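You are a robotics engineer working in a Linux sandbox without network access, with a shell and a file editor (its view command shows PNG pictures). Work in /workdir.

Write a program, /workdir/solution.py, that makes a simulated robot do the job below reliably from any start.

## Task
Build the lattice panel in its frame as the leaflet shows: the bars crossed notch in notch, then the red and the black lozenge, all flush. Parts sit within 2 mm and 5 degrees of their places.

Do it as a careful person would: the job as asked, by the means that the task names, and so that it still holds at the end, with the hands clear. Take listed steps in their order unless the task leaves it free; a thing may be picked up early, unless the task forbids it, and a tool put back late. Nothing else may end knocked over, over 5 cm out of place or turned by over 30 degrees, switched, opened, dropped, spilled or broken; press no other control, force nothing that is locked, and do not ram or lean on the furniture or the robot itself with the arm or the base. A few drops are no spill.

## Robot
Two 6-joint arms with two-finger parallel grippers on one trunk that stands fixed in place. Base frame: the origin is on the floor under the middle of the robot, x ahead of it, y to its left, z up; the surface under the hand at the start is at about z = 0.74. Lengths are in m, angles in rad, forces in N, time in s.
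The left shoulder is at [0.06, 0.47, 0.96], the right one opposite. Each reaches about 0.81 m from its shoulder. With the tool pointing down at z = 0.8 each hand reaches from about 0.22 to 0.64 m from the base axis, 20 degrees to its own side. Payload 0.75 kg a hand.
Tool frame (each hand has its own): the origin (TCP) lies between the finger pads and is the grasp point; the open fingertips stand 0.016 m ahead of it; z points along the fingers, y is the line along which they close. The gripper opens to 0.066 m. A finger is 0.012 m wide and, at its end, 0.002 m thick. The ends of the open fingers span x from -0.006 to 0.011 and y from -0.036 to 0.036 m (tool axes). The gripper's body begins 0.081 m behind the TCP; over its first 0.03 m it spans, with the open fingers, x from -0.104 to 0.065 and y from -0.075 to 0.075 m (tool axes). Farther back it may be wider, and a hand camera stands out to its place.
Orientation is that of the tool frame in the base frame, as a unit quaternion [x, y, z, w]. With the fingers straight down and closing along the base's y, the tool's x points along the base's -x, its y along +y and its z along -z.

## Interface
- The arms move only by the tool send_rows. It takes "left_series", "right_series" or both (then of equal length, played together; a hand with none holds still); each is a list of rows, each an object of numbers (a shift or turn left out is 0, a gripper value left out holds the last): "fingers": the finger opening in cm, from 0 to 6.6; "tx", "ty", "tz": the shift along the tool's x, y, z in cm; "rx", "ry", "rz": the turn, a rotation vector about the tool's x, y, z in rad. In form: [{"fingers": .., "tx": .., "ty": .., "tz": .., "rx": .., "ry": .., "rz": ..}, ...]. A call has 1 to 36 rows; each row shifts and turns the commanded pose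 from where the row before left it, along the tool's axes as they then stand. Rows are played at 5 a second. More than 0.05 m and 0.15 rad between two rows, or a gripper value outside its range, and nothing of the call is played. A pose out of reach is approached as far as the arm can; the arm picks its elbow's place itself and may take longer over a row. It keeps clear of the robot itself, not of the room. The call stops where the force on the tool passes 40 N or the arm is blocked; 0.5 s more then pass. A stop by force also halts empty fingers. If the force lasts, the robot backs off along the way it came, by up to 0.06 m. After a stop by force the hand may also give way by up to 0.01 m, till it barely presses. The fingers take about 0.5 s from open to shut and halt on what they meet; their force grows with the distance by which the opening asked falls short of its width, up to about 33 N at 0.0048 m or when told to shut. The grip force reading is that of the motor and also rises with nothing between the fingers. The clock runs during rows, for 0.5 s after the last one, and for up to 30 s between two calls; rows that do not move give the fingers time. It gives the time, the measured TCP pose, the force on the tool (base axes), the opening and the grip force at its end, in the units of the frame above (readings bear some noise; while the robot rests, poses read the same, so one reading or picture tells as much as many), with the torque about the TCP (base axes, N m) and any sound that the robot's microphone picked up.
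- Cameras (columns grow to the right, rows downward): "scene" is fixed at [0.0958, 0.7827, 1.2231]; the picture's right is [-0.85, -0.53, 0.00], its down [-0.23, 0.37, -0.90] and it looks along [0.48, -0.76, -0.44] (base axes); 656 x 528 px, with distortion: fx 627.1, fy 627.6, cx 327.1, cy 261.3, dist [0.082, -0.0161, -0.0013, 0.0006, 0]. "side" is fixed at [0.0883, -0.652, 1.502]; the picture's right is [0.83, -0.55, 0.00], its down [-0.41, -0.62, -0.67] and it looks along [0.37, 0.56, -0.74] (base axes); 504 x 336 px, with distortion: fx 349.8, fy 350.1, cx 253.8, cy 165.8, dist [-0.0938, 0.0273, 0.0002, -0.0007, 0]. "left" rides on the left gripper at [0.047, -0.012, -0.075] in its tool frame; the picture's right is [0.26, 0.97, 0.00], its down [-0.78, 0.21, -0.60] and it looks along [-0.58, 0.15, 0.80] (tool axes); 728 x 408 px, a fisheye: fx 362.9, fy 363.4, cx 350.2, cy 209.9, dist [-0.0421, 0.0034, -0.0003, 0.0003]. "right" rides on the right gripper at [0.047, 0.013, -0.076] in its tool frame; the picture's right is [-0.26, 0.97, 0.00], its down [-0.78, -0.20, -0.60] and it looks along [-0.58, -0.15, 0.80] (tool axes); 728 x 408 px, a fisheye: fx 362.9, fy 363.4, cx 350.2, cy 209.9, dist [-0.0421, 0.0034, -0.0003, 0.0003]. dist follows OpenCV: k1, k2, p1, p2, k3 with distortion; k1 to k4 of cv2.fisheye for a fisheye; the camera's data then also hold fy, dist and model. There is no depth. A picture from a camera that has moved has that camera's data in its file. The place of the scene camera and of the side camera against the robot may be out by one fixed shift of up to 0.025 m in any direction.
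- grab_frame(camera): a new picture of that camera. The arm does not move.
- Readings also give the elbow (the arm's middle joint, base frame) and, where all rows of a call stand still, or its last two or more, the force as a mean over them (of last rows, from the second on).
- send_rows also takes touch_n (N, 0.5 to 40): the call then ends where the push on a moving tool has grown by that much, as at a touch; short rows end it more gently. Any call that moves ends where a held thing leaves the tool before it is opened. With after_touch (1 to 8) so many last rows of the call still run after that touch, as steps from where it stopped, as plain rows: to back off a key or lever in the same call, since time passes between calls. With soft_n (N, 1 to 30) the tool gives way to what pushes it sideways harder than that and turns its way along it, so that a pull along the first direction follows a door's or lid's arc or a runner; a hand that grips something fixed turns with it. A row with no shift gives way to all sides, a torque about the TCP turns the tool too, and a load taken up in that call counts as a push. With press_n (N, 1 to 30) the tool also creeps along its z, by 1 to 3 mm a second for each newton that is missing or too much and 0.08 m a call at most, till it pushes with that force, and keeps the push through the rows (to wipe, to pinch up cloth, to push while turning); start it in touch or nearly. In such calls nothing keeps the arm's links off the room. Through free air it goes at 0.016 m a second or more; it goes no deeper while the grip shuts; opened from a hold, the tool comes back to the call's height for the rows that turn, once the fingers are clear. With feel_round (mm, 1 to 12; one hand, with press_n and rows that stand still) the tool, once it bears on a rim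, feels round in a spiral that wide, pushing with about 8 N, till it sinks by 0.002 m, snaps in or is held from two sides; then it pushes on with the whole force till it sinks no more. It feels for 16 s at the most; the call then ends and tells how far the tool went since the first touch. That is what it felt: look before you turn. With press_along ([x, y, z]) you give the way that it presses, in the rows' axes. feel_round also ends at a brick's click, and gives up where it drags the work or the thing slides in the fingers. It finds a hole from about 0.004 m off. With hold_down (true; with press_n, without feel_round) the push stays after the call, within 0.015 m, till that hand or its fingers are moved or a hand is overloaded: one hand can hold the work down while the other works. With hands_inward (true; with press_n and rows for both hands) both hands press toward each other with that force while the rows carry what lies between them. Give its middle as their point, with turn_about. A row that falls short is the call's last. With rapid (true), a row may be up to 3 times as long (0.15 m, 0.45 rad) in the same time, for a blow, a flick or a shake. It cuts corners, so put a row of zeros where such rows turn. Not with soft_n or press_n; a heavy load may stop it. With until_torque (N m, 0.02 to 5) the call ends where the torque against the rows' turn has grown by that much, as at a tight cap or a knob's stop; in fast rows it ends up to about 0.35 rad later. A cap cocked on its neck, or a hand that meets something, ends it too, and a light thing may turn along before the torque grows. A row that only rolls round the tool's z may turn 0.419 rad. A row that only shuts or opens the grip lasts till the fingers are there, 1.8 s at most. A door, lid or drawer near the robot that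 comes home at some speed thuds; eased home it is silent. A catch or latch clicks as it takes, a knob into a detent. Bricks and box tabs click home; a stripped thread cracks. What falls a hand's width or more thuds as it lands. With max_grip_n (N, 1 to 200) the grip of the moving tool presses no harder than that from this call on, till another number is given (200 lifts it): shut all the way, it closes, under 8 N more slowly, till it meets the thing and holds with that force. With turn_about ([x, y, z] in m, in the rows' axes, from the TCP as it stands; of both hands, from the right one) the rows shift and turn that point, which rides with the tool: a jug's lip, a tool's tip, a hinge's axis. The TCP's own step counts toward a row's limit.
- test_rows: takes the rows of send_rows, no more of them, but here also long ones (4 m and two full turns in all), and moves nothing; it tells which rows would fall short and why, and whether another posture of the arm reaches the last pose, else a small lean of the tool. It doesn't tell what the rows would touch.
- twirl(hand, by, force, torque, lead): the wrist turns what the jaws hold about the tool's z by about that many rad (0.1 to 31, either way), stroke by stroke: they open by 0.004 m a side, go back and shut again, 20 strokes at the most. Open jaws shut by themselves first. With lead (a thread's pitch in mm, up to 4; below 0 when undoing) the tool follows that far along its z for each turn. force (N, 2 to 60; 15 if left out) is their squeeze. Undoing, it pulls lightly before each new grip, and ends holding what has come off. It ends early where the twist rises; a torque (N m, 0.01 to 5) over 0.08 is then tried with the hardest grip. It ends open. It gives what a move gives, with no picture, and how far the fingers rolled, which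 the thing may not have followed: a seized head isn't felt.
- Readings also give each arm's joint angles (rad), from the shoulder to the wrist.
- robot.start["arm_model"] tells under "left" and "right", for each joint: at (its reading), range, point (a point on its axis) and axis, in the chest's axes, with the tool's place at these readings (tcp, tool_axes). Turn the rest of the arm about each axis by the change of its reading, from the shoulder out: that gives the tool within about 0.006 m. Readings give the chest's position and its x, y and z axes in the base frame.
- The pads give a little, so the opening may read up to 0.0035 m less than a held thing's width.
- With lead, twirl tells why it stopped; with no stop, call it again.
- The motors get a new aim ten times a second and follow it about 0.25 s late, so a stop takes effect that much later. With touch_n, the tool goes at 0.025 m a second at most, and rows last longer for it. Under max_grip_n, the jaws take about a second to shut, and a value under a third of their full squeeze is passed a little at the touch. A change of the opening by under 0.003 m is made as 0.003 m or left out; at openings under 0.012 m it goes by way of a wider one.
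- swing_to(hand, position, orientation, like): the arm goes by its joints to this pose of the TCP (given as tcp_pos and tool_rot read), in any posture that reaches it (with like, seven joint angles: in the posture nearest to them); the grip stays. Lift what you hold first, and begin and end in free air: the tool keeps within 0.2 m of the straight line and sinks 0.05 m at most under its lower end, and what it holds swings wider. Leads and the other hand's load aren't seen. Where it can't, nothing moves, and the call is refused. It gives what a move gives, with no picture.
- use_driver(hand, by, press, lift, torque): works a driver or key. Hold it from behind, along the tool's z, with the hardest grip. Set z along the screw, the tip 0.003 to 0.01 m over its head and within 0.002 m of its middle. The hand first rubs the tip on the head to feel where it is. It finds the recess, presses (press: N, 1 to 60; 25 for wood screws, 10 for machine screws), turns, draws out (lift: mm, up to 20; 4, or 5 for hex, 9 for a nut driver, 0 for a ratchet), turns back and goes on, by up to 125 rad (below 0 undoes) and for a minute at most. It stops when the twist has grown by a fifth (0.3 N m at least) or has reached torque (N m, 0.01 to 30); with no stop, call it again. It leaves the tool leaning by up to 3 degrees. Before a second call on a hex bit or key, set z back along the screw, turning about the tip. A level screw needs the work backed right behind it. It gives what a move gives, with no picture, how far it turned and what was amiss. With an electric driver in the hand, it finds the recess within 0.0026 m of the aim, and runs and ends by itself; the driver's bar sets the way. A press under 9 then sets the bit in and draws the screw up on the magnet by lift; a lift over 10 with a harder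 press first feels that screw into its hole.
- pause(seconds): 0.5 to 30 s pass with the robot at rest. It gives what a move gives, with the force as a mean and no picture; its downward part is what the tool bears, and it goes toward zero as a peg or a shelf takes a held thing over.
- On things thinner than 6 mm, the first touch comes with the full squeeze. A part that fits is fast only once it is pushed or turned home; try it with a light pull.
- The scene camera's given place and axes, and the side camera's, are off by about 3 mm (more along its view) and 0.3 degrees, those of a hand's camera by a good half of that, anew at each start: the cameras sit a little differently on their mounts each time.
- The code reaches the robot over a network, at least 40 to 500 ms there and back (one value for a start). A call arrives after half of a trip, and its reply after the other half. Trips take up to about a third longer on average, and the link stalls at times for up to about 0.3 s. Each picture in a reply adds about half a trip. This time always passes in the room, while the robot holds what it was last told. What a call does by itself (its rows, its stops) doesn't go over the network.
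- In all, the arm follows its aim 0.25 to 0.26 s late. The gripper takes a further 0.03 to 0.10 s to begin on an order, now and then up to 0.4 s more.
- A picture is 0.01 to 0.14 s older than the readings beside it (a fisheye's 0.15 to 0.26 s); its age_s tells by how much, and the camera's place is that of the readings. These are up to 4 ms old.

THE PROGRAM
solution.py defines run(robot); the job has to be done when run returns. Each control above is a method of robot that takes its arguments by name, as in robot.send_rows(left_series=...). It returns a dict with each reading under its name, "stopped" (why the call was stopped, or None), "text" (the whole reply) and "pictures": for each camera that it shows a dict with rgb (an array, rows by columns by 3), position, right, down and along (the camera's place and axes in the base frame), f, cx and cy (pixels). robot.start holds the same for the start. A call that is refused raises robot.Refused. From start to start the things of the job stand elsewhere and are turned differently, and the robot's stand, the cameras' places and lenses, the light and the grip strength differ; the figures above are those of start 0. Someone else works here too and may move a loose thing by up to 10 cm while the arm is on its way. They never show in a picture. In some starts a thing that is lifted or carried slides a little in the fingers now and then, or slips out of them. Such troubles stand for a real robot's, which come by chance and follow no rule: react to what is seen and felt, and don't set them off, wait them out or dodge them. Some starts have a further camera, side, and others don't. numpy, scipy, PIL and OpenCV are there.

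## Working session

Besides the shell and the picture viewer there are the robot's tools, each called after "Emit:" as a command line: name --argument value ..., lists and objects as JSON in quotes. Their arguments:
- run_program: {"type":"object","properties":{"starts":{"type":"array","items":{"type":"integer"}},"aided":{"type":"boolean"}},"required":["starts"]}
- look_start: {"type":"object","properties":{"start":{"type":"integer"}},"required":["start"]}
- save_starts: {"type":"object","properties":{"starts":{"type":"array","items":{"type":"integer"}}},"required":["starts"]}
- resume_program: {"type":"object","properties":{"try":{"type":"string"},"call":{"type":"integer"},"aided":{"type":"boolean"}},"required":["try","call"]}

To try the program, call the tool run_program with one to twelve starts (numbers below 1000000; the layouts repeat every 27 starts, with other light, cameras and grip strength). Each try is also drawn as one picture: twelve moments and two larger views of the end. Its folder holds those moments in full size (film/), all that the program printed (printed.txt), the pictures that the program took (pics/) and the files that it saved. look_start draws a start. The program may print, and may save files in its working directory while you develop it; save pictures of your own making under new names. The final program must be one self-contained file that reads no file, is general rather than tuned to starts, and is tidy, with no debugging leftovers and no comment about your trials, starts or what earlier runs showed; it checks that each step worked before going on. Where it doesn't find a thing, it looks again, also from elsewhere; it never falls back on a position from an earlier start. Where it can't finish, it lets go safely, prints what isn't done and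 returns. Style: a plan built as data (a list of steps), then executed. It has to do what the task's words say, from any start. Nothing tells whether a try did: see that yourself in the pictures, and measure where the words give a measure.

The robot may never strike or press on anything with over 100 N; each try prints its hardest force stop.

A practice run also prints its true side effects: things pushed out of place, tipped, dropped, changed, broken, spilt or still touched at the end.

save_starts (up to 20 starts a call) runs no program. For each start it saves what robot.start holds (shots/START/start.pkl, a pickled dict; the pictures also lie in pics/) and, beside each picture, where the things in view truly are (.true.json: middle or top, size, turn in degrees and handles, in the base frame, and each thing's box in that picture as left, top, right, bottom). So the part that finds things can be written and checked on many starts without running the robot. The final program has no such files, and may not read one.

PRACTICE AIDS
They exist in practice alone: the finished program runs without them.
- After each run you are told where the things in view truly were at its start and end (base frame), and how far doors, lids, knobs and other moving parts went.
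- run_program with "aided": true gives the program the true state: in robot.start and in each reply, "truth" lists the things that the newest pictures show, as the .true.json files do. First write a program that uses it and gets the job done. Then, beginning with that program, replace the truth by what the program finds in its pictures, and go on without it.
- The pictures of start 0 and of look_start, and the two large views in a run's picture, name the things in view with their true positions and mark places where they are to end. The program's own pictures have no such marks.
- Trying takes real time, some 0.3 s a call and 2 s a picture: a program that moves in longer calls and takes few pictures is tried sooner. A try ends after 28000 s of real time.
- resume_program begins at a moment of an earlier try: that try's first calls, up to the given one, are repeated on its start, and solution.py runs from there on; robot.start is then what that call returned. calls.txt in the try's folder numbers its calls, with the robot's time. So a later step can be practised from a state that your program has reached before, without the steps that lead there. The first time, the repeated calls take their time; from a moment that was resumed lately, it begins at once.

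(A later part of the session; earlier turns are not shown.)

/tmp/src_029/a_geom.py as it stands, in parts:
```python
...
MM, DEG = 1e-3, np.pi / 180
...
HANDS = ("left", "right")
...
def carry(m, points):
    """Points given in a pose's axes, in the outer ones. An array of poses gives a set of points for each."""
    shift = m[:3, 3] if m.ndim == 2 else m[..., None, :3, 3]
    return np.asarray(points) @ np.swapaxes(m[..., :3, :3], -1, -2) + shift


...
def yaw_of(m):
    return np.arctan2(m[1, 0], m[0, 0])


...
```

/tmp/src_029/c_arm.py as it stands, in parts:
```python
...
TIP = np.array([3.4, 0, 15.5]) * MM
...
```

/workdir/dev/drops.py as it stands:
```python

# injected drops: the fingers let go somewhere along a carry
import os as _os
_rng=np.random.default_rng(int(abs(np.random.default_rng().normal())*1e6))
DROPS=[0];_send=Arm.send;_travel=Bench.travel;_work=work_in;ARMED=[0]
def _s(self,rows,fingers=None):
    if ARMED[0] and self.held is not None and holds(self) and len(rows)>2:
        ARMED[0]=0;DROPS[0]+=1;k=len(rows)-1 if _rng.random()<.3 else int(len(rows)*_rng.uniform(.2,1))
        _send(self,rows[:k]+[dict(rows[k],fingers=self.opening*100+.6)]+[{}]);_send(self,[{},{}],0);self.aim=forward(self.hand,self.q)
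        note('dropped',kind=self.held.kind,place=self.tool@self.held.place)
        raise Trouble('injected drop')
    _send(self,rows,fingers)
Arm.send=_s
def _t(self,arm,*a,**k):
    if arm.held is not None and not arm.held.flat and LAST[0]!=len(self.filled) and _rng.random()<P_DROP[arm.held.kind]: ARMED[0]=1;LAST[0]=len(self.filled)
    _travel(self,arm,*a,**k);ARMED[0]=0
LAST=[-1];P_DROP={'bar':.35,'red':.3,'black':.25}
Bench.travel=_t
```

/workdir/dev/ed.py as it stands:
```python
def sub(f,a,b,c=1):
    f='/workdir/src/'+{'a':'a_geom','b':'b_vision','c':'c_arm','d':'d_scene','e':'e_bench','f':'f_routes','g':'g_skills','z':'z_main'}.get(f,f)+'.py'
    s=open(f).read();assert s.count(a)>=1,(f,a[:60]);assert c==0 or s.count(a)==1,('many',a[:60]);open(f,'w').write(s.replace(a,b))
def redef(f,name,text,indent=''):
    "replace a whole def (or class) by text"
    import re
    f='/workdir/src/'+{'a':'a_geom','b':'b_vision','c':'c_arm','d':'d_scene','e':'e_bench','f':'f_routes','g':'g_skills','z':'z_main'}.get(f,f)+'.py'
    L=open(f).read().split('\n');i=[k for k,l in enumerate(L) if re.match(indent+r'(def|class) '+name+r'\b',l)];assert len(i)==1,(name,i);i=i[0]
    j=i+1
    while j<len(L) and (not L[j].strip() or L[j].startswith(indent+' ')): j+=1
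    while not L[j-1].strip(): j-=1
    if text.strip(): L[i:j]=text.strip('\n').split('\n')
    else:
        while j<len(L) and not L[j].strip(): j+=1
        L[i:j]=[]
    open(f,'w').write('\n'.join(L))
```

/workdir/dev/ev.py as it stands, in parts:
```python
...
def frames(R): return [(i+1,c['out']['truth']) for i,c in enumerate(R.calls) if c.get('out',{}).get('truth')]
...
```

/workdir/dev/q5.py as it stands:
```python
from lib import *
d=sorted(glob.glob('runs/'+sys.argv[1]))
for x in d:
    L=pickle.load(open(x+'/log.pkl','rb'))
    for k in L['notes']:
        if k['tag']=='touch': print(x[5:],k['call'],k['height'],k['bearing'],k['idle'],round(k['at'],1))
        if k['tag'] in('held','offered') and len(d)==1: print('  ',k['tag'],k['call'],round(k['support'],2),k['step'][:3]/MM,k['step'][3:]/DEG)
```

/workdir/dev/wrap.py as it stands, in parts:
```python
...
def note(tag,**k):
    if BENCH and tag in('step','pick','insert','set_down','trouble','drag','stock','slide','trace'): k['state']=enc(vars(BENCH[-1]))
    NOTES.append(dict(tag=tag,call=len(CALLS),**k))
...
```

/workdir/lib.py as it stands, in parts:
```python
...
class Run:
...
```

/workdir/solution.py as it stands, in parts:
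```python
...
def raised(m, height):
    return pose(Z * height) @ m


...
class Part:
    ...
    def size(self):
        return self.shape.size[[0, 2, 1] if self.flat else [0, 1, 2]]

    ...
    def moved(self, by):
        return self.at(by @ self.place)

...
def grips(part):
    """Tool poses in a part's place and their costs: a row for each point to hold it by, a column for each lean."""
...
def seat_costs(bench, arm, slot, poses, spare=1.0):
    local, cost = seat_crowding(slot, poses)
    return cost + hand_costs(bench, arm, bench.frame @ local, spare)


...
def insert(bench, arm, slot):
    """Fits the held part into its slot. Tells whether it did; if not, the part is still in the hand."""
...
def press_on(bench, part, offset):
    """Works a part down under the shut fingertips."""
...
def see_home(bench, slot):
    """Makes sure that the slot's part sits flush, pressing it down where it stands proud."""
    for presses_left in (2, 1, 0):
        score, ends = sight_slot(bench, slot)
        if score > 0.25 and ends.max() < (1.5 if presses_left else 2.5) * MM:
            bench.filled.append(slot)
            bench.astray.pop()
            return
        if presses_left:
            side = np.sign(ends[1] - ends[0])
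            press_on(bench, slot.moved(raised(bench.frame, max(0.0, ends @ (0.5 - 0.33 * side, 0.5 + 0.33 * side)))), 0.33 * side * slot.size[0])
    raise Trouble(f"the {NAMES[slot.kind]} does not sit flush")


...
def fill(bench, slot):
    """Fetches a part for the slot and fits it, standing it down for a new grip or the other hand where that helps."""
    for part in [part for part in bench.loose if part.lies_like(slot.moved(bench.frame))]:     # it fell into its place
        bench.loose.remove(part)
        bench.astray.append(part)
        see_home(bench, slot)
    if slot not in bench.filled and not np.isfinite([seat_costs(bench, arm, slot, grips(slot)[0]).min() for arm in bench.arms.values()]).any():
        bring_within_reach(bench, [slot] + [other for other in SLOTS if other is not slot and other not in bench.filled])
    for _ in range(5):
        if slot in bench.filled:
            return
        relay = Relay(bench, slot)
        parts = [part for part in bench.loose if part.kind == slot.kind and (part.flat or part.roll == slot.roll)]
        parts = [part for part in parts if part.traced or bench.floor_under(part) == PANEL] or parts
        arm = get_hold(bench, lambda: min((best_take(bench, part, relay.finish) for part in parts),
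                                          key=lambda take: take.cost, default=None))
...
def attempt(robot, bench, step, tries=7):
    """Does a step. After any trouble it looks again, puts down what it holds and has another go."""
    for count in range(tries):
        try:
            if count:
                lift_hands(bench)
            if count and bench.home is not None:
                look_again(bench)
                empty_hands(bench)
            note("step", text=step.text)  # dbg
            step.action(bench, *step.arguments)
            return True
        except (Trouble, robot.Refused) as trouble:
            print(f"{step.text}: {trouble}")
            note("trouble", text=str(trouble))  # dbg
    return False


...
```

```bash
cd /workdir; ./r dev/ev.py '029*'; ./r dev/h1.py '029*' | cut -c1-230; ./r dev/q5.py '029*'
```

```text
029_start136 15 seen; oldest 539 of 544 max xy 1.2 z 0.5 yaw 1 tilt 1 frame moved 83 mm 0 deg missing [14, 15, 16]
029_start137 15 seen; oldest 461 of 467 max xy 1.4 z -0.0 yaw 1 tilt 0 frame moved 27 mm -3 deg missing [11, 12, 15]
029_start138 15 seen; oldest 467 of 473 max xy 1.6 z -0.0 yaw 1 tilt 0 frame moved 18 mm 0 deg missing [10, 13, 15]
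029_start139 15 seen; oldest 459 of 465 max xy 1.1 z -0.0 yaw 1 tilt 0 frame moved 14 mm -2 deg missing [12, 13, 15]
029_start143 15 seen; oldest 491 of 491 max xy 1.7 z -0.0 yaw 1 tilt 0 frame moved 24 mm 5 deg missing [10, 15, 16]
029_start152 15 seen; oldest 489 of 495 max xy 1.0 z -0.0 yaw 1 tilt 0 frame moved 20 mm 3 deg missing [12, 15, 17]
029_start157 15 seen; oldest 540 of 545 max xy 1.4 z -0.0 yaw 1 tilt 2 frame moved 1 mm 0 deg missing [12, 14, 15]
029_start158 15 seen; oldest 497 of 497 max xy 1.5 z -0.0 yaw 1 tilt 0 frame moved 22 mm 2 deg missing [10, 15, 16]
029_start159 15 seen; oldest 518 of 524 max xy 1.5 z -0.0 yaw 1 tilt 0 frame moved 81 mm -2 deg missing [11, 14, 15]
029_start160 15 seen; oldest 567 of 573 max xy 1.4 z 0.5 yaw 1 tilt 0 frame moved 67 mm -2 deg missing [11, 14, 16]
029_start161 15 seen; oldest 524 of 530 max xy 1.6 z -0.0 yaw 1 tilt 0 frame moved 20 mm -1 deg missing [14, 15, 16]
029_start178 15 seen; oldest 496 of 502 max xy 1.8 z 0.5 yaw 1 tilt 0 frame moved 88 mm 0 deg missing [11, 15, 16]
029_start136 Pl-1/0 80 h100 D h100 Pr-1/0 69 h81 D h83 DRAG !!81 the hand missed the frame's rail!! DRAG 
  230: Pl12/15 86 h100 I5 h95 26 15 6 2 s-1 [66 0.1 -0.1] 
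  249: Pl-1/0 81 h100 I6 h100 26 16 6 2 s-0 [80 0.2 -0.3] 
  322: Pr1/20 63 h100 I9 h100 26 13 6 1 s1 [82 0.2 0.4] 
  413: Pr1/0 76 h100 I12 h97 25 14 3 1 s1 [81 0.0 -0.5] 
  451: Pr4/35 54 h72 I14 h79 23 13 9 s-0 -0 [75 0.9 -0.2] 
029_start137 Pr-1/0 83 h97 D h97 DRAG 
  125: Pl-12/0 92 h100 Drail h86 Pr-12/30 80 h97 I3 h89 25 13 13 s5 -0 [71 -0.2 -0.1] 
  160: Pl-12/15 90 h95 I4 h95 26 13 7 2 s-2 [64 0.3 -0.1] 
029_start138 Pr1/35 62 h98 D h87 Pl1/0 66 h100 D h100 DRAG 
  86: Pl-12/0 89 h100 I0 h94 27 18 24 14 7 2 s-1 [66 -0.3 -0.3] 
  107: Pl-12/0 89 h100 I1 h92 26 15 10 s10 s6 -1 [68 0.0 -0.1] 
029_start139 DRAG 
  110: Pl-12/15 91 h100 I3 h96 22 13 6 3 s2 s-1 [68 -0.0 -0.1] 
  203: Pr-1/0 74 h91 I7 h100 25 14 4 1 s1 [75 -0.5 0.0] 
  385: Pr1/5 78 h91 I15 h91 25 18 24 18 24 16 7 2 s-0 [77 0.1 -0.0] 
  408: Pr-1/25 66 h61 I16 h56 26 15 6 2 s1 [75 0.2 -0.0] 
029_start143 Pr-12/10 77 h96 D h96 DRAG 
  107: Pr-12/5 90 h98 I2 h98 26 17 6 3 s-2 [68 -0.2 -0.3] 
  164: Pl12/10 92 h100 I5 h84 24 15 7 2 s-0 [73 -0.1 -0.3] 
  279: Pl1/25 57 h41 I10 h36 22 15 9 s2 -3 [63 0.6 -0.8] 
  409: Pr-4/35 67 h80 I16 h29 26 19 22 18 24 18 24 18 I16 h50 26 18 25 19 26 18 24 18 I16 h50 25 18 21 13 5 -0 [73 -0.3 0.6] 
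  457: Pr-1/10 79 h86 I17 h100 25 16 5 2 s-0 [75 0.3 0.7] DRAG
029_start152 Pr-1/5 65 h93 D h93 DRAG 
  90: Pl-12/0 86 h100 I1 h91 25 13 10 s6 -1 [64 0.2 0.2] 
  109: Pl-12/0 89 h100 I2 h96 25 14 7 2 s-1 [68 -0.0 -0.1] 
  146: Pl-17/0 90 h100 I4 h91 24 17 7 2 s-1 [65 -0.2 -0.1] 
  165: Pl12/10 91 h100 I5 h83 25 19 25 16 13 s9 s3 2 s-0 [65 -0.1 -0.1] 
  412: Pr1/30 69 h80 I16 h51 22 17 27 17 21 17 14 s7 7 s7 s7 [63 -0.7 20.6] PRESS-15.5 [68 1.5 -0.4] PRESS-0.4 [77 0.2 -0.1] 
029_start157 
  98: Pl12/15 91 h100 I3 h92 24 14 7 2 s-0 [70 0.0 -0.3] 
  496: 81 SLIDE T70 Pr18/5 66 h100 h98 OFFERED h100 I17 h68 24 13 4 -0 [77 0.3 0.6]
029_start158 DRAG 
  55: Pl12/25 75 Pl12/25 75 h88 I0 h93 23 17 8 s8 8 s4 s3 [65 -0.2 -0.2] 
  80: Pl12/15 78 Pl12/15 80 h91 I1 h81 26 15 8 5 s6 s5 I1 h23 D h86(0,0|3) Pl-12/15 89 Pl-12/15 88 h97 I1 h90 24 13 5 0 [70 -0.4 -0.4] 
  328: Pr-1/25 50 h70 D h73 Pl1/0 60 h89 I11 h100 28 15 7 1 s-1 [74 1.6 0.5] PRESS-1.0 [74 1.4 0.6] 
029_start159 Pr-1/0 76 h97 D h100 DRAG !!61 the frame is not where it was!! DRAG 
  113: Pl-12/15 89 h99 I0 h97 24 13 10 s7 -1 [67 0.0 -0.0] 
  133: Pl-12/5 90 h100 I1 h94 24 19 22 13 10 s9 s4 0 [75 0.0 -0.5] 
  232: Pr1/20 79 h96 I6 h17 Drail h96 Pl1/5 74 h85 I6 h85 25 15 6 -1 [78 0.3 -0.0] 
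029_start160 Pr4/0 73 h90 D h90 Pl1/0 45 h100 D h100 DRAG !!76 the frame is not where it was!! DRAG 
  183: Pl12/15 87 h99 I3 h90 25 13 11 s11 s10 I3 h90 25 14 10 s9 s6 5 s4 s3 [64 0.2 0.0] 
  233: Pl-12/10 89 h100 I5 h91 26 14 6 3 s3 s3 [65 -0.1 0.1] 
  253: Pr-1/0 80 h82 D h93 Pl-1/15 68 h80 I6 h97 25 17 7 7 s6 s5 [76 0.3 -0.0] 
  291: Pr-1/10 69 h96 I7 h100 24 15 6 2 s1 [79 0.2 -0.6] 
  329: Pr-4/30 78 h100 I9 h100 22 17 9 s4 3 s2 s-1 [76 -0.0 0.8] 
  405: Pr-1/0 64 h79 I12 h79 23 17 8 s5 4 s2 s-0 [81 -0.4 -0.1] 
  486: Pr-1/0 77 h86 D h75 Pl1/20 45 h91 I16 h31 24 16 6 4 s2 s1 [73 -0.2 0.3] 
029_start161 DRAG 
  75: Pl-12/15 83 h94 I1 h100 26 15 10 s10 s10 I1 h94(1,-1|6) 24 16 7 2 s-1 [67 -0.1 -0.4] 
  103: Pl-12/15 89 h100 I2 h100 25 13 10 s9 s9 I2 h81 24 13 7 0 [75 -0.1 0.1] 
  165: Pl-12/20 84 h100 I4 h95 24 14 7 1 s-1 [67 0.0 -0.2] 
  238: Pr1/0 80 h95 I7 h92 24 14 5 -1 [70 1.9 1.1] PRESS-1.0 [71 2.2 0.6] PRESS-1.1 [70 0.8 0.2] 
  296: Pr-1/33 78 h100(0,-1|6) I9 h94 25 14 6 1 [73 0.4 0.3] 
  441: Pr-1/5 74 h97 I15 h100 25 17 25 17 6 1 s0 [76 0.6 -0.8] 
029_start178 Pr-1/0 69 h100 D h100 DRAG 
  126: Pl12/15 91 h100 I3 h98 25 17 26 14 13 s12 s12 I3 h92 24 14 13 s7 5 s3 s2 [66 -0.0 0.2] 
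  408: Pr-1/20 74 h100 I14 h100 26 14 6 2 s-1 [66 -0.5 0.2] 
  445: Pr-1/20 65 h96 I16 h83 25 16 11 s1 0 [78 -0.6 0.1] 
029_start157 515 3 1.3 1.5 2.1
029_start157 516 2 1.4 1.5 2.1
029_start157 517 1 4.9 1.5 0.9
029_start157 518 0 9.8 1.5 0.8
029_start178 273 3 1.2 1.8 2.3
029_start178 274 2 6.5 1.8 1.8
```

```bash
cd /workdir && cat > dev/q7.py <<'E'
from ev import *
for run in sys.argv[1:]:
    R=Run(run);t=[k for k in R.notes if k['tag']=='trouble'][0];print(run,t['call'],t['text'])
    last=None
    for i,T in frames(R):
        f=[(x['centre'],x['yaw']) for x in T if x['name']=='lattice frame']
        if f and f!=last and i<t['call']+70: print('  truth',i,R.calls[i-1]['name'],f);last=f
    for k in R.notes:
        if k['call']<t['call']+70:
            if k['tag']=='frame': print('  frame',k['call'],k['pose'][:3,3]*1000,round(yaw_of(k['pose'])/DEG,1),round(k['support'],2))
            if k['tag']=='drag': print('  drag',k['call'],k['hand'],k['shift']*1000,k['frame'][:3,3]*1000,carry(k['grip'],TIP)*1000)
            if k['tag']=='dragged': print('  dragged',k['call'],k['lag']*1000,k['miss'][:3]*1000)
    print('  ',[(n,R.calls[n-1]['name'][:4],[R.calls[n-1]['out'].get(h+'_grip_width') for h in HANDS]) for n in range(t['call']-3,t['call']+1)])
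E
./r dev/q7.py 029_start136 029_start159 029_start160
```

```text
029_start136 81 the hand missed the frame's rail
  truth 1 swing_to [([0.601, 0.1, 0.752], -82.0)]
  truth 79 send_rows [([0.541, 0.089, 0.752], -82.0)]
  truth 128 send_rows [([0.456, 0.06, 0.752], -81.0)]
  truth 129 send_rows [([0.455, 0.061, 0.752], -81.0)]
  truth 130 send_rows [([0.455, 0.06, 0.753], -81.0)]
  truth 131 send_rows [([0.455, 0.06, 0.752], -81.0)]
  drag 75 left [-150.  -40.    0.] [598.    94.47 764.  ] [-122.  -29.  -10.]
  frame 78 [598.12  93.75 764.39] 7.6 0.84
  frame 116 [537.24  83.79 764.08] 7.7 0.88
  frame 121 [537.23  84.34 763.7 ] 7.6 0.82
  drag 121 left [-90. -30.   0.] [537.05  84.25 764.  ] [-122.  -29.  -10.]
  frame 124 [538.24  83.93 764.71] 7.6 0.82
  dragged 130 [-4.15 -0.47 -0.  ] [3.25 1.42 1.75]
  frame 134 [451.13  56.22 764.36] 8.2 0.88
  frame 143 [451.48  56.34 763.88] 8.1 0.83
   [(78, 'grab', [None, None]), (79, 'send', [0.0319, 0.0209]), (80, 'send', [0.0319, 0.0209]), (81, 'send', [0.0, 0.0209])]
029_start159 61 the frame is not where it was
  truth 1 swing_to [([0.538, -0.03, 0.752], -90.0)]
  truth 60 send_rows [([0.482, -0.044, 0.752], -90.0)]
  truth 106 send_rows [([0.484, -0.044, 0.752], -90.0)]
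  truth 107 send_rows [([0.403, -0.019, 0.752], -91.0)]
  truth 108 send_rows [([0.391, -0.015, 0.752], -91.0)]
  truth 127 send_rows [([0.391, -0.012, 0.752], -91.0)]
  drag 58 left [-140.   10.    0.] [538.01 -31.1  764.  ] [-122.   29.  -10.]
  frame 61 [536.66 -47.7  764.35] 0.1 0.37
  frame 96 [481.66 -46.53 765.46] -0.1 0.88
  frame 101 [481.62 -46.23 763.5 ] -0.1 0.87
  drag 101 right [-90.  30.   0.] [481.64 -46.22 764.  ] [-122.   29.  -10.]
  frame 103 [483.82 -47.5  763.76] -0.3 0.84
  dragged 109 [-8.  4.  0.] [-2.27  0.36  0.39]
  frame 113 [390.4  -17.95 763.63] -1.3 0.86
  frame 123 [389.94 -17.64 764.25] -1.4 0.78
   [(58, 'send', [0.0659, 0.0208]), (59, 'send', [0.0659, 0.0208]), (60, 'send', [0.0659, 0.0208]), (61, 'grab', [None, None])]
029_start160 76 the frame is not where it was
  truth 1 swing_to [([0.483, 0.106, 0.752], -92.0)]
  truth 75 send_rows [([0.558, 0.07, 0.752], -92.0)]
  truth 123 send_rows [([0.394, 0.072, 0.752], -93.0)]
  truth 124 send_rows [([0.388, 0.072, 0.752], -92.0)]
  drag 74 left [-90. -50.   0.] [484.29 105.45 764.  ] [-122.  -87.  -10.]
  frame 76 [497.52 106.6  763.98] -1.5 0.16
  frame 111 [559.46  71.13 763.49] -1.9 0.85
  frame 116 [559.37  70.63 763.29] -1.8 0.83
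  drag 116 left [-170.    0.    0.] [559.36  70.13 764.  ] [-122.  -29.  -10.]
  frame 119 [559.28  72.17 763.42] -1.9 0.8
  dragged 125 [-5.9 -1.6  0. ] [ 0.02  0.65 -0.64]
  frame 129 [390.36  71.81 762.61] -1.9 0.84
  frame 138 [390.25  71.44 762.4 ] -2.0 0.79
   [(73, 'send', [0.0208, 0.0208]), (74, 'send', [0.0208, 0.0208]), (75, 'send', [0.066, 0.0208]), (76, 'grab', [None, None])]
```

```bash
cd /workdir && cat > /tmp/e.py <<'E'
import sys;sys.path.insert(0,'/workdir/dev')
from ed import *
sub('g',"""            side = np.sign(ends[1] - ends[0])
            press_on(bench, slot.moved(raised(bench.frame, max(0.0, ends @ (0.5 - 0.33 * side, 0.5 + 0.33 * side)))), 0.33 * side * slot.size[0])
""","""            along = 0.33 * np.sign(ends[1] - ends[0])
            proud = max(0.0, ends @ (0.5 - along, 0.5 + along))
            press_on(bench, slot.moved(raised(bench.frame, proud)), along * slot.size[0])
""")
sub('z',"""    if slot not in bench.filled and not np.isfinite([seat_costs(bench, arm, slot, grips(slot)[0]).min() for arm in bench.arms.values()]).any():
""","""    reachable = any(np.isfinite(seat_costs(bench, arm, slot, grips(slot)[0]).min()) for arm in bench.arms.values())
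    if slot not in bench.filled and not reachable:
""")
sub('z',"""        except (Trouble, robot.Refused) as trouble:
""","""        except (Trouble, robot.Refused, ValueError, IndexError) as trouble:     # the last two: a search found nothing
""")
sub('z',"""            note("trouble", text=str(trouble))  # dbg
""","""            note("trouble", text=str(trouble))  # dbg
            if isinstance(trouble, (ValueError, IndexError)): print(__import__("traceback").format_exc()[-700:])  # dbg
""")
E
python3 /tmp/e.py; sed -i 's/^LAST=\[-1\];P_DROP=.*/LAST=[-1];P_DROP={"bar":.25,"red":.2,"black":.15}/' dev/drops.py; tail -3 dev/drops.py; cat src/[a-z]_*.py dev/wrap.py dev/drops.py > solution.py; python3 -c "compile(open('solution.py').read(),'s','exec')"
```

```text
    _travel(self,arm,*a,**k);ARMED[0]=0
LAST=[-1];P_DROP={"bar":.25,"red":.2,"black":.15}
Bench.travel=_t
```

Emit:
run_program --starts '[167,169,171,172,174,175,177,181,184,186,188,189]' --aided true

```text
start 167: the program ran to its end; ended at 1826 s after 959 calls; force stops 0; side effects: none; picture: runs/030_start167/film.png
truly, at the start (base frame, m): lattice frame middle [0.489, 0.153, 0.752], turned -94.0 degrees; notched lattice bar middle [0.46, 0.534, 0.756], turned 21.0 degrees; notched lattice bar middle [0.473, 0.502, 0.756], turned 21.0 degrees; notched lattice bar middle [0.485, 0.471, 0.756], turned 21.0 degrees; notched lattice bar middle [0.497, 0.439, 0.756], turned 21.0 degrees; notched lattice bar middle [0.509, 0.407, 0.756], turned 21.0 degrees; notched lattice bar middle [0.521, 0.375, 0.756], turned 21.0 degrees; red lacquered slat middle [0.573, -0.2, 0.749], turned 91.0 degrees; red lacquered slat middle [0.319, -0.217, 0.749], turned 31.0 degrees; red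 lacquered slat middle [0.338, -0.301, 0.749], turned 133.0 degrees; red lacquered slat middle [0.515, -0.339, 0.749], turned -169.0 degrees; black lacquered slat middle [0.408, -0.065, 0.755], turned 0.0 degrees; black lacquered slat middle [0.6, -0.053, 0.749], turned 140.0 degrees; black lacquered slat middle [0.311, -0.041, 0.749], turned -90.0 degrees; black lacquered slat middle [0.441, -0.373, 0.749], turned 125.0 degrees; black lacquered slat middle [0.474, -0.012, 0.749], turned -178.0 degrees
truly, at the end (base frame, m): lattice frame middle [0.482, 0.15, 0.752], turned -94.0 degrees; notched lattice bar middle [0.486, 0.208, 0.754], turned 176.0 degrees; notched lattice bar middle [0.477, 0.092, 0.754], turned -4.0 degrees; notched lattice bar middle [0.482, 0.15, 0.754], turned -4.0 degrees; notched lattice bar middle [0.539, 0.145, 0.754], turned -94.0 degrees; notched lattice bar middle [0.482, 0.15, 0.754], turned -94.0 degrees; notched lattice bar middle [0.424, 0.154, 0.754], turned -94.0 degrees; red lacquered slat middle [0.455, 0.181, 0.753], turned 41.0 degrees; red lacquered slat middle [0.45, 0.123, 0.753], turned -49.0 degrees; red lacquered slat middle [0.509, 0.119, 0.753], turned -139.0 degrees; red lacquered slat middle [0.513, 0.176, 0.753], turned 131.0 degrees; black lacquered slat middle [0.567, 0.114, 0.753], turned 41.0 degrees; black lacquered slat middle [0.397, 0.185, 0.753], turned -139.0 degrees; black lacquered slat middle [0.57, 0.172, 0.753], turned -49.0 degrees; black lacquered slat middle [0.392, 0.128, 0.753], turned -49.0 degrees; black lacquered slat middle [0.517, 0.234, 0.753], turned 130.0 degrees
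fit upper bar 1: injected drop
fit upper bar 2: injected drop
fit red slat 4: injected drop
fit black slat 4: injected drop
fit black slat 6: injected drop
fit black slat 7: injected drop
The panel is built.
real 2780 cpu 188 calls 959

start 169: the program ran to its end; ended at 2034 s after 1143 calls; force stops 0; side effects: none; picture: runs/030_start169/film.png
truly, at the start (base frame, m): lattice frame middle [0.487, 0.007, 0.752], turned -90.0 degrees; notched lattice bar middle [0.415, 0.366, 0.756], turned -10.0 degrees; notched lattice bar middle [0.409, 0.332, 0.756], turned -10.0 degrees; notched lattice bar middle [0.404, 0.299, 0.756], turned -10.0 degrees; notched lattice bar middle [0.398, 0.265, 0.756], turned -10.0 degrees; notched lattice bar middle [0.392, 0.232, 0.756], turned -10.0 degrees; notched lattice bar middle [0.387, 0.198, 0.756], turned -10.0 degrees; red lacquered slat middle [0.301, -0.354, 0.749], turned 106.0 degrees; red lacquered slat middle [0.656, -0.175, 0.749], turned -89.0 degrees; red lacquered slat middle [0.512, -0.283, 0.755], turned 0.0 degrees; red lacquered slat middle [0.512, -0.385, 0.755], turned 0.0 degrees; black lacquered slat middle [0.473, -0.485, 0.749], turned 127.0 degrees; black lacquered slat middle [0.291, -0.136, 0.749], turned -60.0 degrees; black lacquered slat middle [0.303, -0.251, 0.749], turned 25.0 degrees; black lacquered slat middle [0.377, -0.455, 0.749], turned 140.0 degrees; black lacquered slat middle [0.617, -0.4, 0.749], turned -44.0 degrees
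truly, at the end (base frame, m): 
fit upper bar 1: the left arm was stopped: out of reach
fit upper bar 1: injected drop
fit upper bar 2: injected drop
fit black slat 4: injected drop
fit black slat 6: injected drop
fit black slat 7: a black slat is not where it was
fit black slat 8: a black slat is not where it was
fit black slat 8: the fingers came down on something by the black slat
fit black slat 8: the fingers came down on something by the black slat
fit black slat 8: the fingers came down on something by the black slat
The panel is built.
real 3146 cpu 226 calls 1143

start 171: the program ran to its end; ended at 1564 s after 860 calls; force stops 0; side effects: none; picture: runs/030_start171/film.png
truly, at the start (base frame, m): lattice frame middle [0.5, 0.14, 0.752], turned -80.0 degrees; notched lattice bar middle [0.512, 0.543, 0.756], turned -13.0 degrees; notched lattice bar middle [0.504, 0.51, 0.756], turned -13.0 degrees; notched lattice bar middle [0.497, 0.477, 0.756], turned -13.0 degrees; notched lattice bar middle [0.489, 0.444, 0.756], turned -13.0 degrees; notched lattice bar middle [0.482, 0.411, 0.756], turned -13.0 degrees; notched lattice bar middle [0.474, 0.378, 0.756], turned -13.0 degrees; red lacquered slat middle [0.592, -0.11, 0.749], turned -45.0 degrees; red lacquered slat middle [0.311, -0.186, 0.749], turned -58.0 degrees; red lacquered slat middle [0.512, -0.133, 0.755], turned 0.0 degrees; red lacquered slat middle [0.675, -0.209, 0.749], turned 32.0 degrees; black lacquered slat middle [0.408, -0.065, 0.755], turned 0.0 degrees; black lacquered slat middle [0.385, -0.318, 0.749], turned 10.0 degrees; black lacquered slat middle [0.582, -0.213, 0.749], turned -114.0 degrees; black lacquered slat middle [0.454, -0.329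, 0.749], turned -91.0 degrees; black lacquered slat middle [0.352, -0.274, 0.749], turned 178.0 degrees
truly, at the end (base frame, m): 
fit lower bar 3: injected drop
fit upper bar 3: injected drop
fit red slat 2: injected drop
fit black slat 2: injected drop
fit black slat 4: injected drop
The panel is built.
real 2471 cpu 188 calls 860

start 172: the program ran to its end; ended at 1507 s after 720 calls; force stops 0; side effects: none; picture: runs/030_start172/film.png
truly, at the start (base frame, m): lattice frame middle [0.465, 0.107, 0.752], turned 95.0 degrees; notched lattice bar middle [0.465, 0.506, 0.756], turned 18.0 degrees; notched lattice bar middle [0.476, 0.474, 0.756], turned 18.0 degrees; notched lattice bar middle [0.486, 0.441, 0.756], turned 18.0 degrees; notched lattice bar middle [0.497, 0.409, 0.756], turned 18.0 degrees; notched lattice bar middle [0.508, 0.377, 0.756], turned 18.0 degrees; notched lattice bar middle [0.518, 0.344, 0.756], turned 18.0 degrees; red lacquered slat middle [0.468, -0.064, 0.749], turned 169.0 degrees; red lacquered slat middle [0.306, -0.199, 0.749], turned 55.0 degrees; red lacquered slat middle [0.512, -0.183, 0.755], turned 0.0 degrees; red lacquered slat middle [0.669, -0.204, 0.749], turned -143.0 degrees; black lacquered slat middle [0.408, -0.115, 0.755], turned 0.0 degrees; black lacquered slat middle [0.408, -0.183, 0.755], turned 0.0 degrees; black lacquered slat middle [0.352, -0.063, 0.749], turned -9.0 degrees; black lacquered slat middle [0.379, -0.354, 0.749], turned 165.0 degrees; black lacquered slat middle [0.579, -0.09, 0.749], turned 157.0 degrees
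truly, at the end (base frame, m): lattice frame middle [0.45, 0.101, 0.752], turned 94.0 degrees; notched lattice bar middle [0.454, 0.043, 0.754], turned 4.0 degrees; notched lattice bar middle [0.45, 0.1, 0.754], turned 4.0 degrees; notched lattice bar middle [0.446, 0.159, 0.754], turned 4.0 degrees; notched lattice bar middle [0.508, 0.105, 0.754], turned -86.0 degrees; notched lattice bar middle [0.45, 0.101, 0.754], turned -86.0 degrees; notched lattice bar middle [0.392, 0.096, 0.754], turned -86.0 degrees; red lacquered slat middle [0.424, 0.07, 0.753], turned -41.0 degrees; red lacquered slat middle [0.477, 0.132, 0.753], turned 139.0 degrees; red lacquered slat middle [0.419, 0.127, 0.753], turned 49.0 degrees; red lacquered slat middle [0.481, 0.074, 0.753], turned -131.0 degrees; black lacquered slat middle [0.416, 0.185, 0.753], turned -131.0 degrees; black lacquered slat middle [0.486, 0.017, 0.753], turned 49.0 degrees; black lacquered slat middle [0.535, 0.136, 0.753], turned -41.0 degrees; black lacquered slat middle [0.428, 0.012, 0.753], turned 139.0 degrees; black lacquered slat middle [0.361, 0.123, 0.753], turned -131.0 degrees
fit black slat 2: injected drop
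fit black slat 7: injected drop
fit black slat 8: injected drop
The panel is built.
real 2340 cpu 116 calls 720

start 174: the program ran to its end; ended at 1711 s after 964 calls; force stops 0; side effects: none; picture: runs/030_start174/film.png
truly, at the start (base frame, m): lattice frame middle [0.517, 0.066, 0.752], turned -90.0 degrees; notched lattice bar middle [0.488, 0.417, 0.756], turned -4.0 degrees; notched lattice bar middle [0.485, 0.383, 0.756], turned -4.0 degrees; notched lattice bar middle [0.483, 0.35, 0.756], turned -4.0 degrees; notched lattice bar middle [0.48, 0.316, 0.756], turned -4.0 degrees; notched lattice bar middle [0.478, 0.282, 0.756], turned -4.0 degrees; notched lattice bar middle [0.543, 0.513, 0.75], turned 175.0 degrees; red lacquered slat middle [0.626, -0.118, 0.749], turned 178.0 degrees; red lacquered slat middle [0.366, -0.365, 0.749], turned -6.0 degrees; red lacquered slat middle [0.496, -0.474, 0.749], turned -58.0 degrees; red lacquered slat middle [0.512, -0.335, 0.755], turned 0.0 degrees; black lacquered slat middle [0.424, -0.426, 0.749], turned -125.0 degrees; black lacquered slat middle [0.738, -0.313, 0.749], turned -31.0 degrees; black lacquered slat middle [0.595, -0.263, 0.749], turned -94.0 degrees; black lacquered slat middle [0.408, -0.335, 0.755], turned 0.0 degrees; black lacquered slat middle [0.3, -0.059, 0.749], turned -104.0 degrees
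truly, at the end (base frame, m): 
bring the frame within reach: the hand missed the frame's rail
fit upper bar 3: injected drop
fit red slat 4: injected drop
fit black slat 4: injected drop
fit black slat 5: injected drop
The panel is built.
real 2723 cpu 170 calls 964

start 175: the program ran to its end; ended at 2423 s after 1197 calls; force stops 1, the hardest at 40 N; side effects: lattice slat6 on the floor; picture: runs/030_start175/film.png
truly, at the start (base frame, m): 
truly, at the end (base frame, m): lattice frame middle [0.412, 0.011, 0.752], turned 96.0 degrees; notched lattice bar middle [0.412, 0.011, 0.754], turned 6.0 degrees; notched lattice bar middle [0.406, 0.069, 0.754], turned 6.0 degrees; notched lattice bar middle [0.417, -0.047, 0.754], turned -174.0 degrees; notched lattice bar middle [0.354, 0.005, 0.754], turned -84.0 degrees; notched lattice bar middle [0.412, 0.011, 0.754], turned -84.0 degrees; notched lattice bar middle [0.47, 0.017, 0.754], turned -84.0 degrees; red lacquered slat middle [0.438, 0.043, 0.753], turned 141.0 degrees; red lacquered slat middle [0.38, 0.036, 0.753], turned 50.0 degrees; red lacquered slat middle [0.386, -0.021, 0.753], turned -39.0 degrees; red lacquered slat middle [0.443, -0.015, 0.753], turned 51.0 degrees; black lacquered slat middle [0.328, -0.026, 0.753], turned 141.0 degrees; black lacquered slat middle [0.432, 0.1, 0.753], turned 141.0 degrees; black lacquered slat middle [0.163, -0.062, 0.003], turned 107.0 degrees; black lacquered slat middle [0.45, -0.072, 0.753], turned 51.0 degrees; black lacquered slat middle [0.496, 0.048, 0.753], turned -39.0 degrees
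fit lower bar 1: injected drop
fit lower bar 2: injected drop
fit red slat 4: injected drop
fit black slat 1: injected drop
fit black slat 3: the right hand has no proper hold of the black slat
fit black slat 3: the right arm was stopped: stopped in row 1 (right hand): the force on the tool passed its limit at 40 N (the readings are from after the stop); the commanded pose is now the measured one
fit black slat 3: the right hand has no proper hold of the black slat
fit black slat 8: no such part is in sight and within reach
fit black slat 8: no such part is in sight and within reach
fit black slat 8: no such part is in sight and within reach
fit black slat 8: no such part is in sight and within reach
fit black slat 8: no such part is in sight and within reach
fit black slat 8: no such part is in sight and within reach
fit black slat 8: no such part is in sight and within reach
Not done: fit black slat 8, put the frame back
real 3657 cpu 304 calls 1197

start 177: the program ran to its end; ended at 1058 s after 514 calls; force stops 0; side effects: none; picture: runs/030_start177/film.png
truly, at the start (base frame, m): 
truly, at the end (base frame, m): 
fit red slat 1: injected drop
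The panel is built.
real 1650 cpu 78 calls 514

start 181: the program ran to its end; ended at 1421 s after 748 calls; force stops 0; side effects: none; picture: runs/030_start181/film.png
truly, at the start (base frame, m): lattice frame middle [0.497, 0.047, 0.752], turned 5.0 degrees; notched lattice bar middle [0.495, 0.42, 0.756], turned 1.0 degrees; notched lattice bar middle [0.495, 0.386, 0.756], turned 1.0 degrees; notched lattice bar middle [0.496, 0.352, 0.756], turned 1.0 degrees; notched lattice bar middle [0.533, 0.522, 0.75], turned -154.0 degrees; notched lattice bar middle [0.497, 0.284, 0.756], turned 1.0 degrees; notched lattice bar middle [0.498, 0.25, 0.756], turned 1.0 degrees; red lacquered slat middle [0.341, -0.218, 0.749], turned 58.0 degrees; red lacquered slat middle [0.697, -0.19, 0.749], turned 13.0 degrees; red lacquered slat middle [0.562, -0.233, 0.755], turned 0.0 degrees; red lacquered slat middle [0.472, -0.441, 0.749], turned 122.0 degrees; black lacquered slat middle [0.486, -0.12, 0.743], turned 179.0 degrees; black lacquered slat middle [0.355, -0.288, 0.749], turned -151.0 degrees; black lacquered slat middle [0.741, -0.348, 0.749], turned 146.0 degrees; black lacquered slat middle [0.36, -0.376, 0.749], turned -111.0 degrees; black lacquered slat middle [0.562, -0.165, 0.755], turned 0.0 degrees
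truly, at the end (base frame, m): 
fit lower bar 2: injected drop
fit upper bar 1: injected drop
fit black slat 3: injected drop
fit black slat 6: a black slat is not where it was
The panel is built.
real 2342 cpu 154 calls 748

start 184: the program ran to its end; ended at 1820 s after 936 calls; force stops 1, the hardest at 40 N; side effects: none; picture: runs/030_start184/film.png
truly, at the start (base frame, m): lattice frame middle [0.468, 0.164, 0.752], turned -90.0 degrees; notched lattice bar middle [0.562, 0.527, 0.756], turned -3.0 degrees; notched lattice bar middle [0.56, 0.493, 0.756], turned -3.0 degrees; notched lattice bar middle [0.558, 0.459, 0.756], turned -3.0 degrees; notched lattice bar middle [0.556, 0.425, 0.756], turned -3.0 degrees; notched lattice bar middle [0.554, 0.391, 0.756], turned -3.0 degrees; notched lattice bar middle [0.552, 0.357, 0.756], turned -3.0 degrees; red lacquered slat middle [0.62, -0.069, 0.749], turned -115.0 degrees; red lacquered slat middle [0.37, -0.329, 0.749], turned 20.0 degrees; red lacquered slat middle [0.294, 0.043, 0.749], turned 65.0 degrees; red lacquered slat middle [0.316, -0.14, 0.749], turned -16.0 degrees; black lacquered slat middle [0.421, 0.0, 0.749], turned 169.0 degrees; black lacquered slat middle [0.318, -0.287, 0.749], turned 2.0 degrees; black lacquered slat middle [0.629, -0.322, 0.749], turned 56.0 degrees; black lacquered slat middle [0.443, -0.274, 0.743], turned 179.0 degrees; black lacquered slat middle [0.639, -0.183, 0.749], turned 111.0 degrees
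truly, at the end (base frame, m): 
fit lower bar 1: injected drop
fit upper bar 3: injected drop
fit red slat 3: injected drop
fit red slat 4: injected drop
fit black slat 6: injected drop
fit black slat 8: the right arm was stopped: stopped in row 1 (right hand): the force on the tool passed its limit at 40 N (the readings are from after the stop); the commanded pose is now the measured one
The panel is built.
real 2781 cpu 198 calls 936

start 186: the program ran to its end; ended at 1045 s after 519 calls; force stops 0; side effects: none; picture: runs/030_start186/film.png
truly, at the start (base frame, m): lattice frame middle [0.538, -0.03, 0.752], turned -90.0 degrees; notched lattice bar middle [0.562, 0.337, 0.756], turned 9.0 degrees; notched lattice bar middle [0.568, 0.303, 0.756], turned 9.0 degrees; notched lattice bar middle [0.574, 0.27, 0.756], turned 9.0 degrees; notched lattice bar middle [0.579, 0.236, 0.756], turned 9.0 degrees; notched lattice bar middle [0.585, 0.203, 0.756], turned 9.0 degrees; notched lattice bar middle [0.59, 0.169, 0.756], turned 9.0 degrees; red lacquered slat middle [0.358, -0.14, 0.749], turned 24.0 degrees; red lacquered slat middle [0.669, -0.254, 0.749], turned 12.0 degrees; red lacquered slat middle [0.606, -0.516, 0.749], turned 115.0 degrees; red lacquered slat middle [0.661, -0.302, 0.749], turned -4.0 degrees; black lacquered slat middle [0.458, -0.265, 0.755], turned 0.0 degrees; black lacquered slat middle [0.537, -0.23, 0.749], turned -177.0 degrees; black lacquered slat middle [0.375, -0.362, 0.749], turned 47.0 degrees; black lacquered slat middle [0.421, -0.551, 0.749], turned 36.0 degrees; black lacquered slat middle [0.657, -0.396, 0.749], turned 141.0 degrees
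truly, at the end (base frame, m): 
fit red slat 1: injected drop
The panel is built.
real 1608 cpu 77 calls 519

start 188: the program ran to its end; ended at 752 s after 426 calls; force stops 0; side effects: none; picture: runs/030_start188/film.png
truly, at the start (base frame, m): lattice frame middle [0.545, -0.043, 0.752], turned -88.0 degrees; notched lattice bar middle [0.614, 0.335, 0.756], turned -1.0 degrees; notched lattice bar middle [0.614, 0.301, 0.756], turned -1.0 degrees; notched lattice bar middle [0.613, 0.267, 0.756], turned -1.0 degrees; notched lattice bar middle [0.649, 0.439, 0.75], turned 3.0 degrees; notched lattice bar middle [0.612, 0.199, 0.756], turned -1.0 degrees; notched lattice bar middle [0.611, 0.165, 0.756], turned -1.0 degrees; red lacquered slat middle [0.518, -0.553, 0.749], turned -18.0 degrees; red lacquered slat middle [0.422, -0.225, 0.749], turned 27.0 degrees; red lacquered slat middle [0.733, -0.285, 0.749], turned 69.0 degrees; red lacquered slat middle [0.41, -0.436, 0.749], turned -50.0 degrees; black lacquered slat middle [0.508, -0.265, 0.755], turned 0.0 degrees; black lacquered slat middle [0.51, -0.502, 0.749], turned -24.0 degrees; black lacquered slat middle [0.388, -0.334, 0.749], turned -103.0 degrees; black lacquered slat middle [0.508, -0.435, 0.755], turned 0.0 degrees; black lacquered slat middle [0.781, -0.397, 0.749], turned 40.0 degrees
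truly, at the end (base frame, m): lattice frame middle [0.459, 0.0, 0.752], turned -86.0 degrees; notched lattice bar middle [0.569, 0.251, 0.755], turned 0.0 degrees; notched lattice bar middle [0.614, 0.301, 0.756], turned -1.0 degrees; notched lattice bar middle [0.616, 0.268, 0.756], turned -1.0 degrees; notched lattice bar middle [0.459, 0.0, 0.754], turned -86.0 degrees; notched lattice bar middle [0.517, 0.004, 0.754], turned -86.0 degrees; notched lattice bar middle [0.4, -0.003, 0.754], turned -86.0 degrees; red lacquered slat middle [0.518, -0.553, 0.749], turned -18.0 degrees; red lacquered slat middle [0.422, -0.225, 0.749], turned 27.0 degrees; red lacquered slat middle [0.733, -0.285, 0.749], turned 69.0 degrees; red lacquered slat middle [0.41, -0.436, 0.749], turned -50.0 degrees; black lacquered slat middle [0.508, -0.265, 0.755], turned 0.0 degrees; black lacquered slat middle [0.51, -0.502, 0.749], turned -24.0 degrees; black lacquered slat middle [0.388, -0.334, 0.749], turned -103.0 degrees; black lacquered slat middle [0.508, -0.435, 0.755], turned 0.0 degrees; black lacquered slat middle [0.781, -0.397, 0.749], turned 40.0 degrees
fit upper bar 1: injected drop
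fit upper bar 1: the left hand has no proper hold of the bar
fit upper bar 1: the fingers came down on something by the bar
fit upper bar 1: the fingers came down on something by the bar
fit upper bar 1: the fingers came down on something by the bar
fit upper bar 1: the fingers came down on something by the bar
fit upper bar 1: the fingers came down on something by the bar
Not done: fit upper bar 1, fit upper bar 2, fit upper bar 3, fit red slat 1, fit red slat 2, fit red slat 3, fit red slat 4, fit black slat 1, fit black slat 2, fit black slat 3, fit black slat 4, fit black slat 5, fit black slat 6, fit black slat 7, fit black slat 8, put the frame back
put the frame back: a bar is not where it was
real 1175 cpu 131 calls 426

start 189: the program ran to its end; ended at 1672 s after 910 calls; force stops 1, the hardest at 40 N; side effects: none; picture: runs/030_start189/film.png
truly, at the start (base frame, m): lattice frame middle [0.483, 0.0, 0.752], turned -88.0 degrees; notched lattice bar middle [0.458, 0.359, 0.756], turned -4.0 degrees; notched lattice bar middle [0.456, 0.325, 0.756], turned -4.0 degrees; notched lattice bar middle [0.454, 0.291, 0.756], turned -4.0 degrees; notched lattice bar middle [0.451, 0.257, 0.756], turned -4.0 degrees; notched lattice bar middle [0.565, 0.425, 0.75], turned 179.0 degrees; notched lattice bar middle [0.447, 0.189, 0.756], turned -4.0 degrees; red lacquered slat middle [0.361, -0.271, 0.749], turned -69.0 degrees; red lacquered slat middle [0.673, -0.252, 0.749], turned -112.0 degrees; red lacquered slat middle [0.562, -0.283, 0.755], turned 0.0 degrees; red lacquered slat middle [0.562, -0.385, 0.755], turned 0.0 degrees; black lacquered slat middle [0.368, -0.424, 0.749], turned -74.0 degrees; black lacquered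 slat middle [0.458, -0.283, 0.755], turned 0.0 degrees; black lacquered slat middle [0.376, -0.194, 0.749], turned 34.0 degrees; black lacquered slat middle [0.443, -0.435, 0.749], turned 145.0 degrees; black lacquered slat middle [0.624, -0.163, 0.749], turned 180.0 degrees
truly, at the end (base frame, m): 
fit upper bar 1: injected drop
fit upper bar 3: no such part is in sight and within reach
fit red slat 1: injected drop
fit black slat 1: injected drop
fit black slat 3: injected drop
fit black slat 5: injected drop
fit black slat 5: the right arm was stopped: stopped in row 1 (right hand): the force on the tool passed its limit at 40 N (the readings are from after the stop); the commanded pose is now the measured one
The panel is built.
real 2706 cpu 187 calls 910
```

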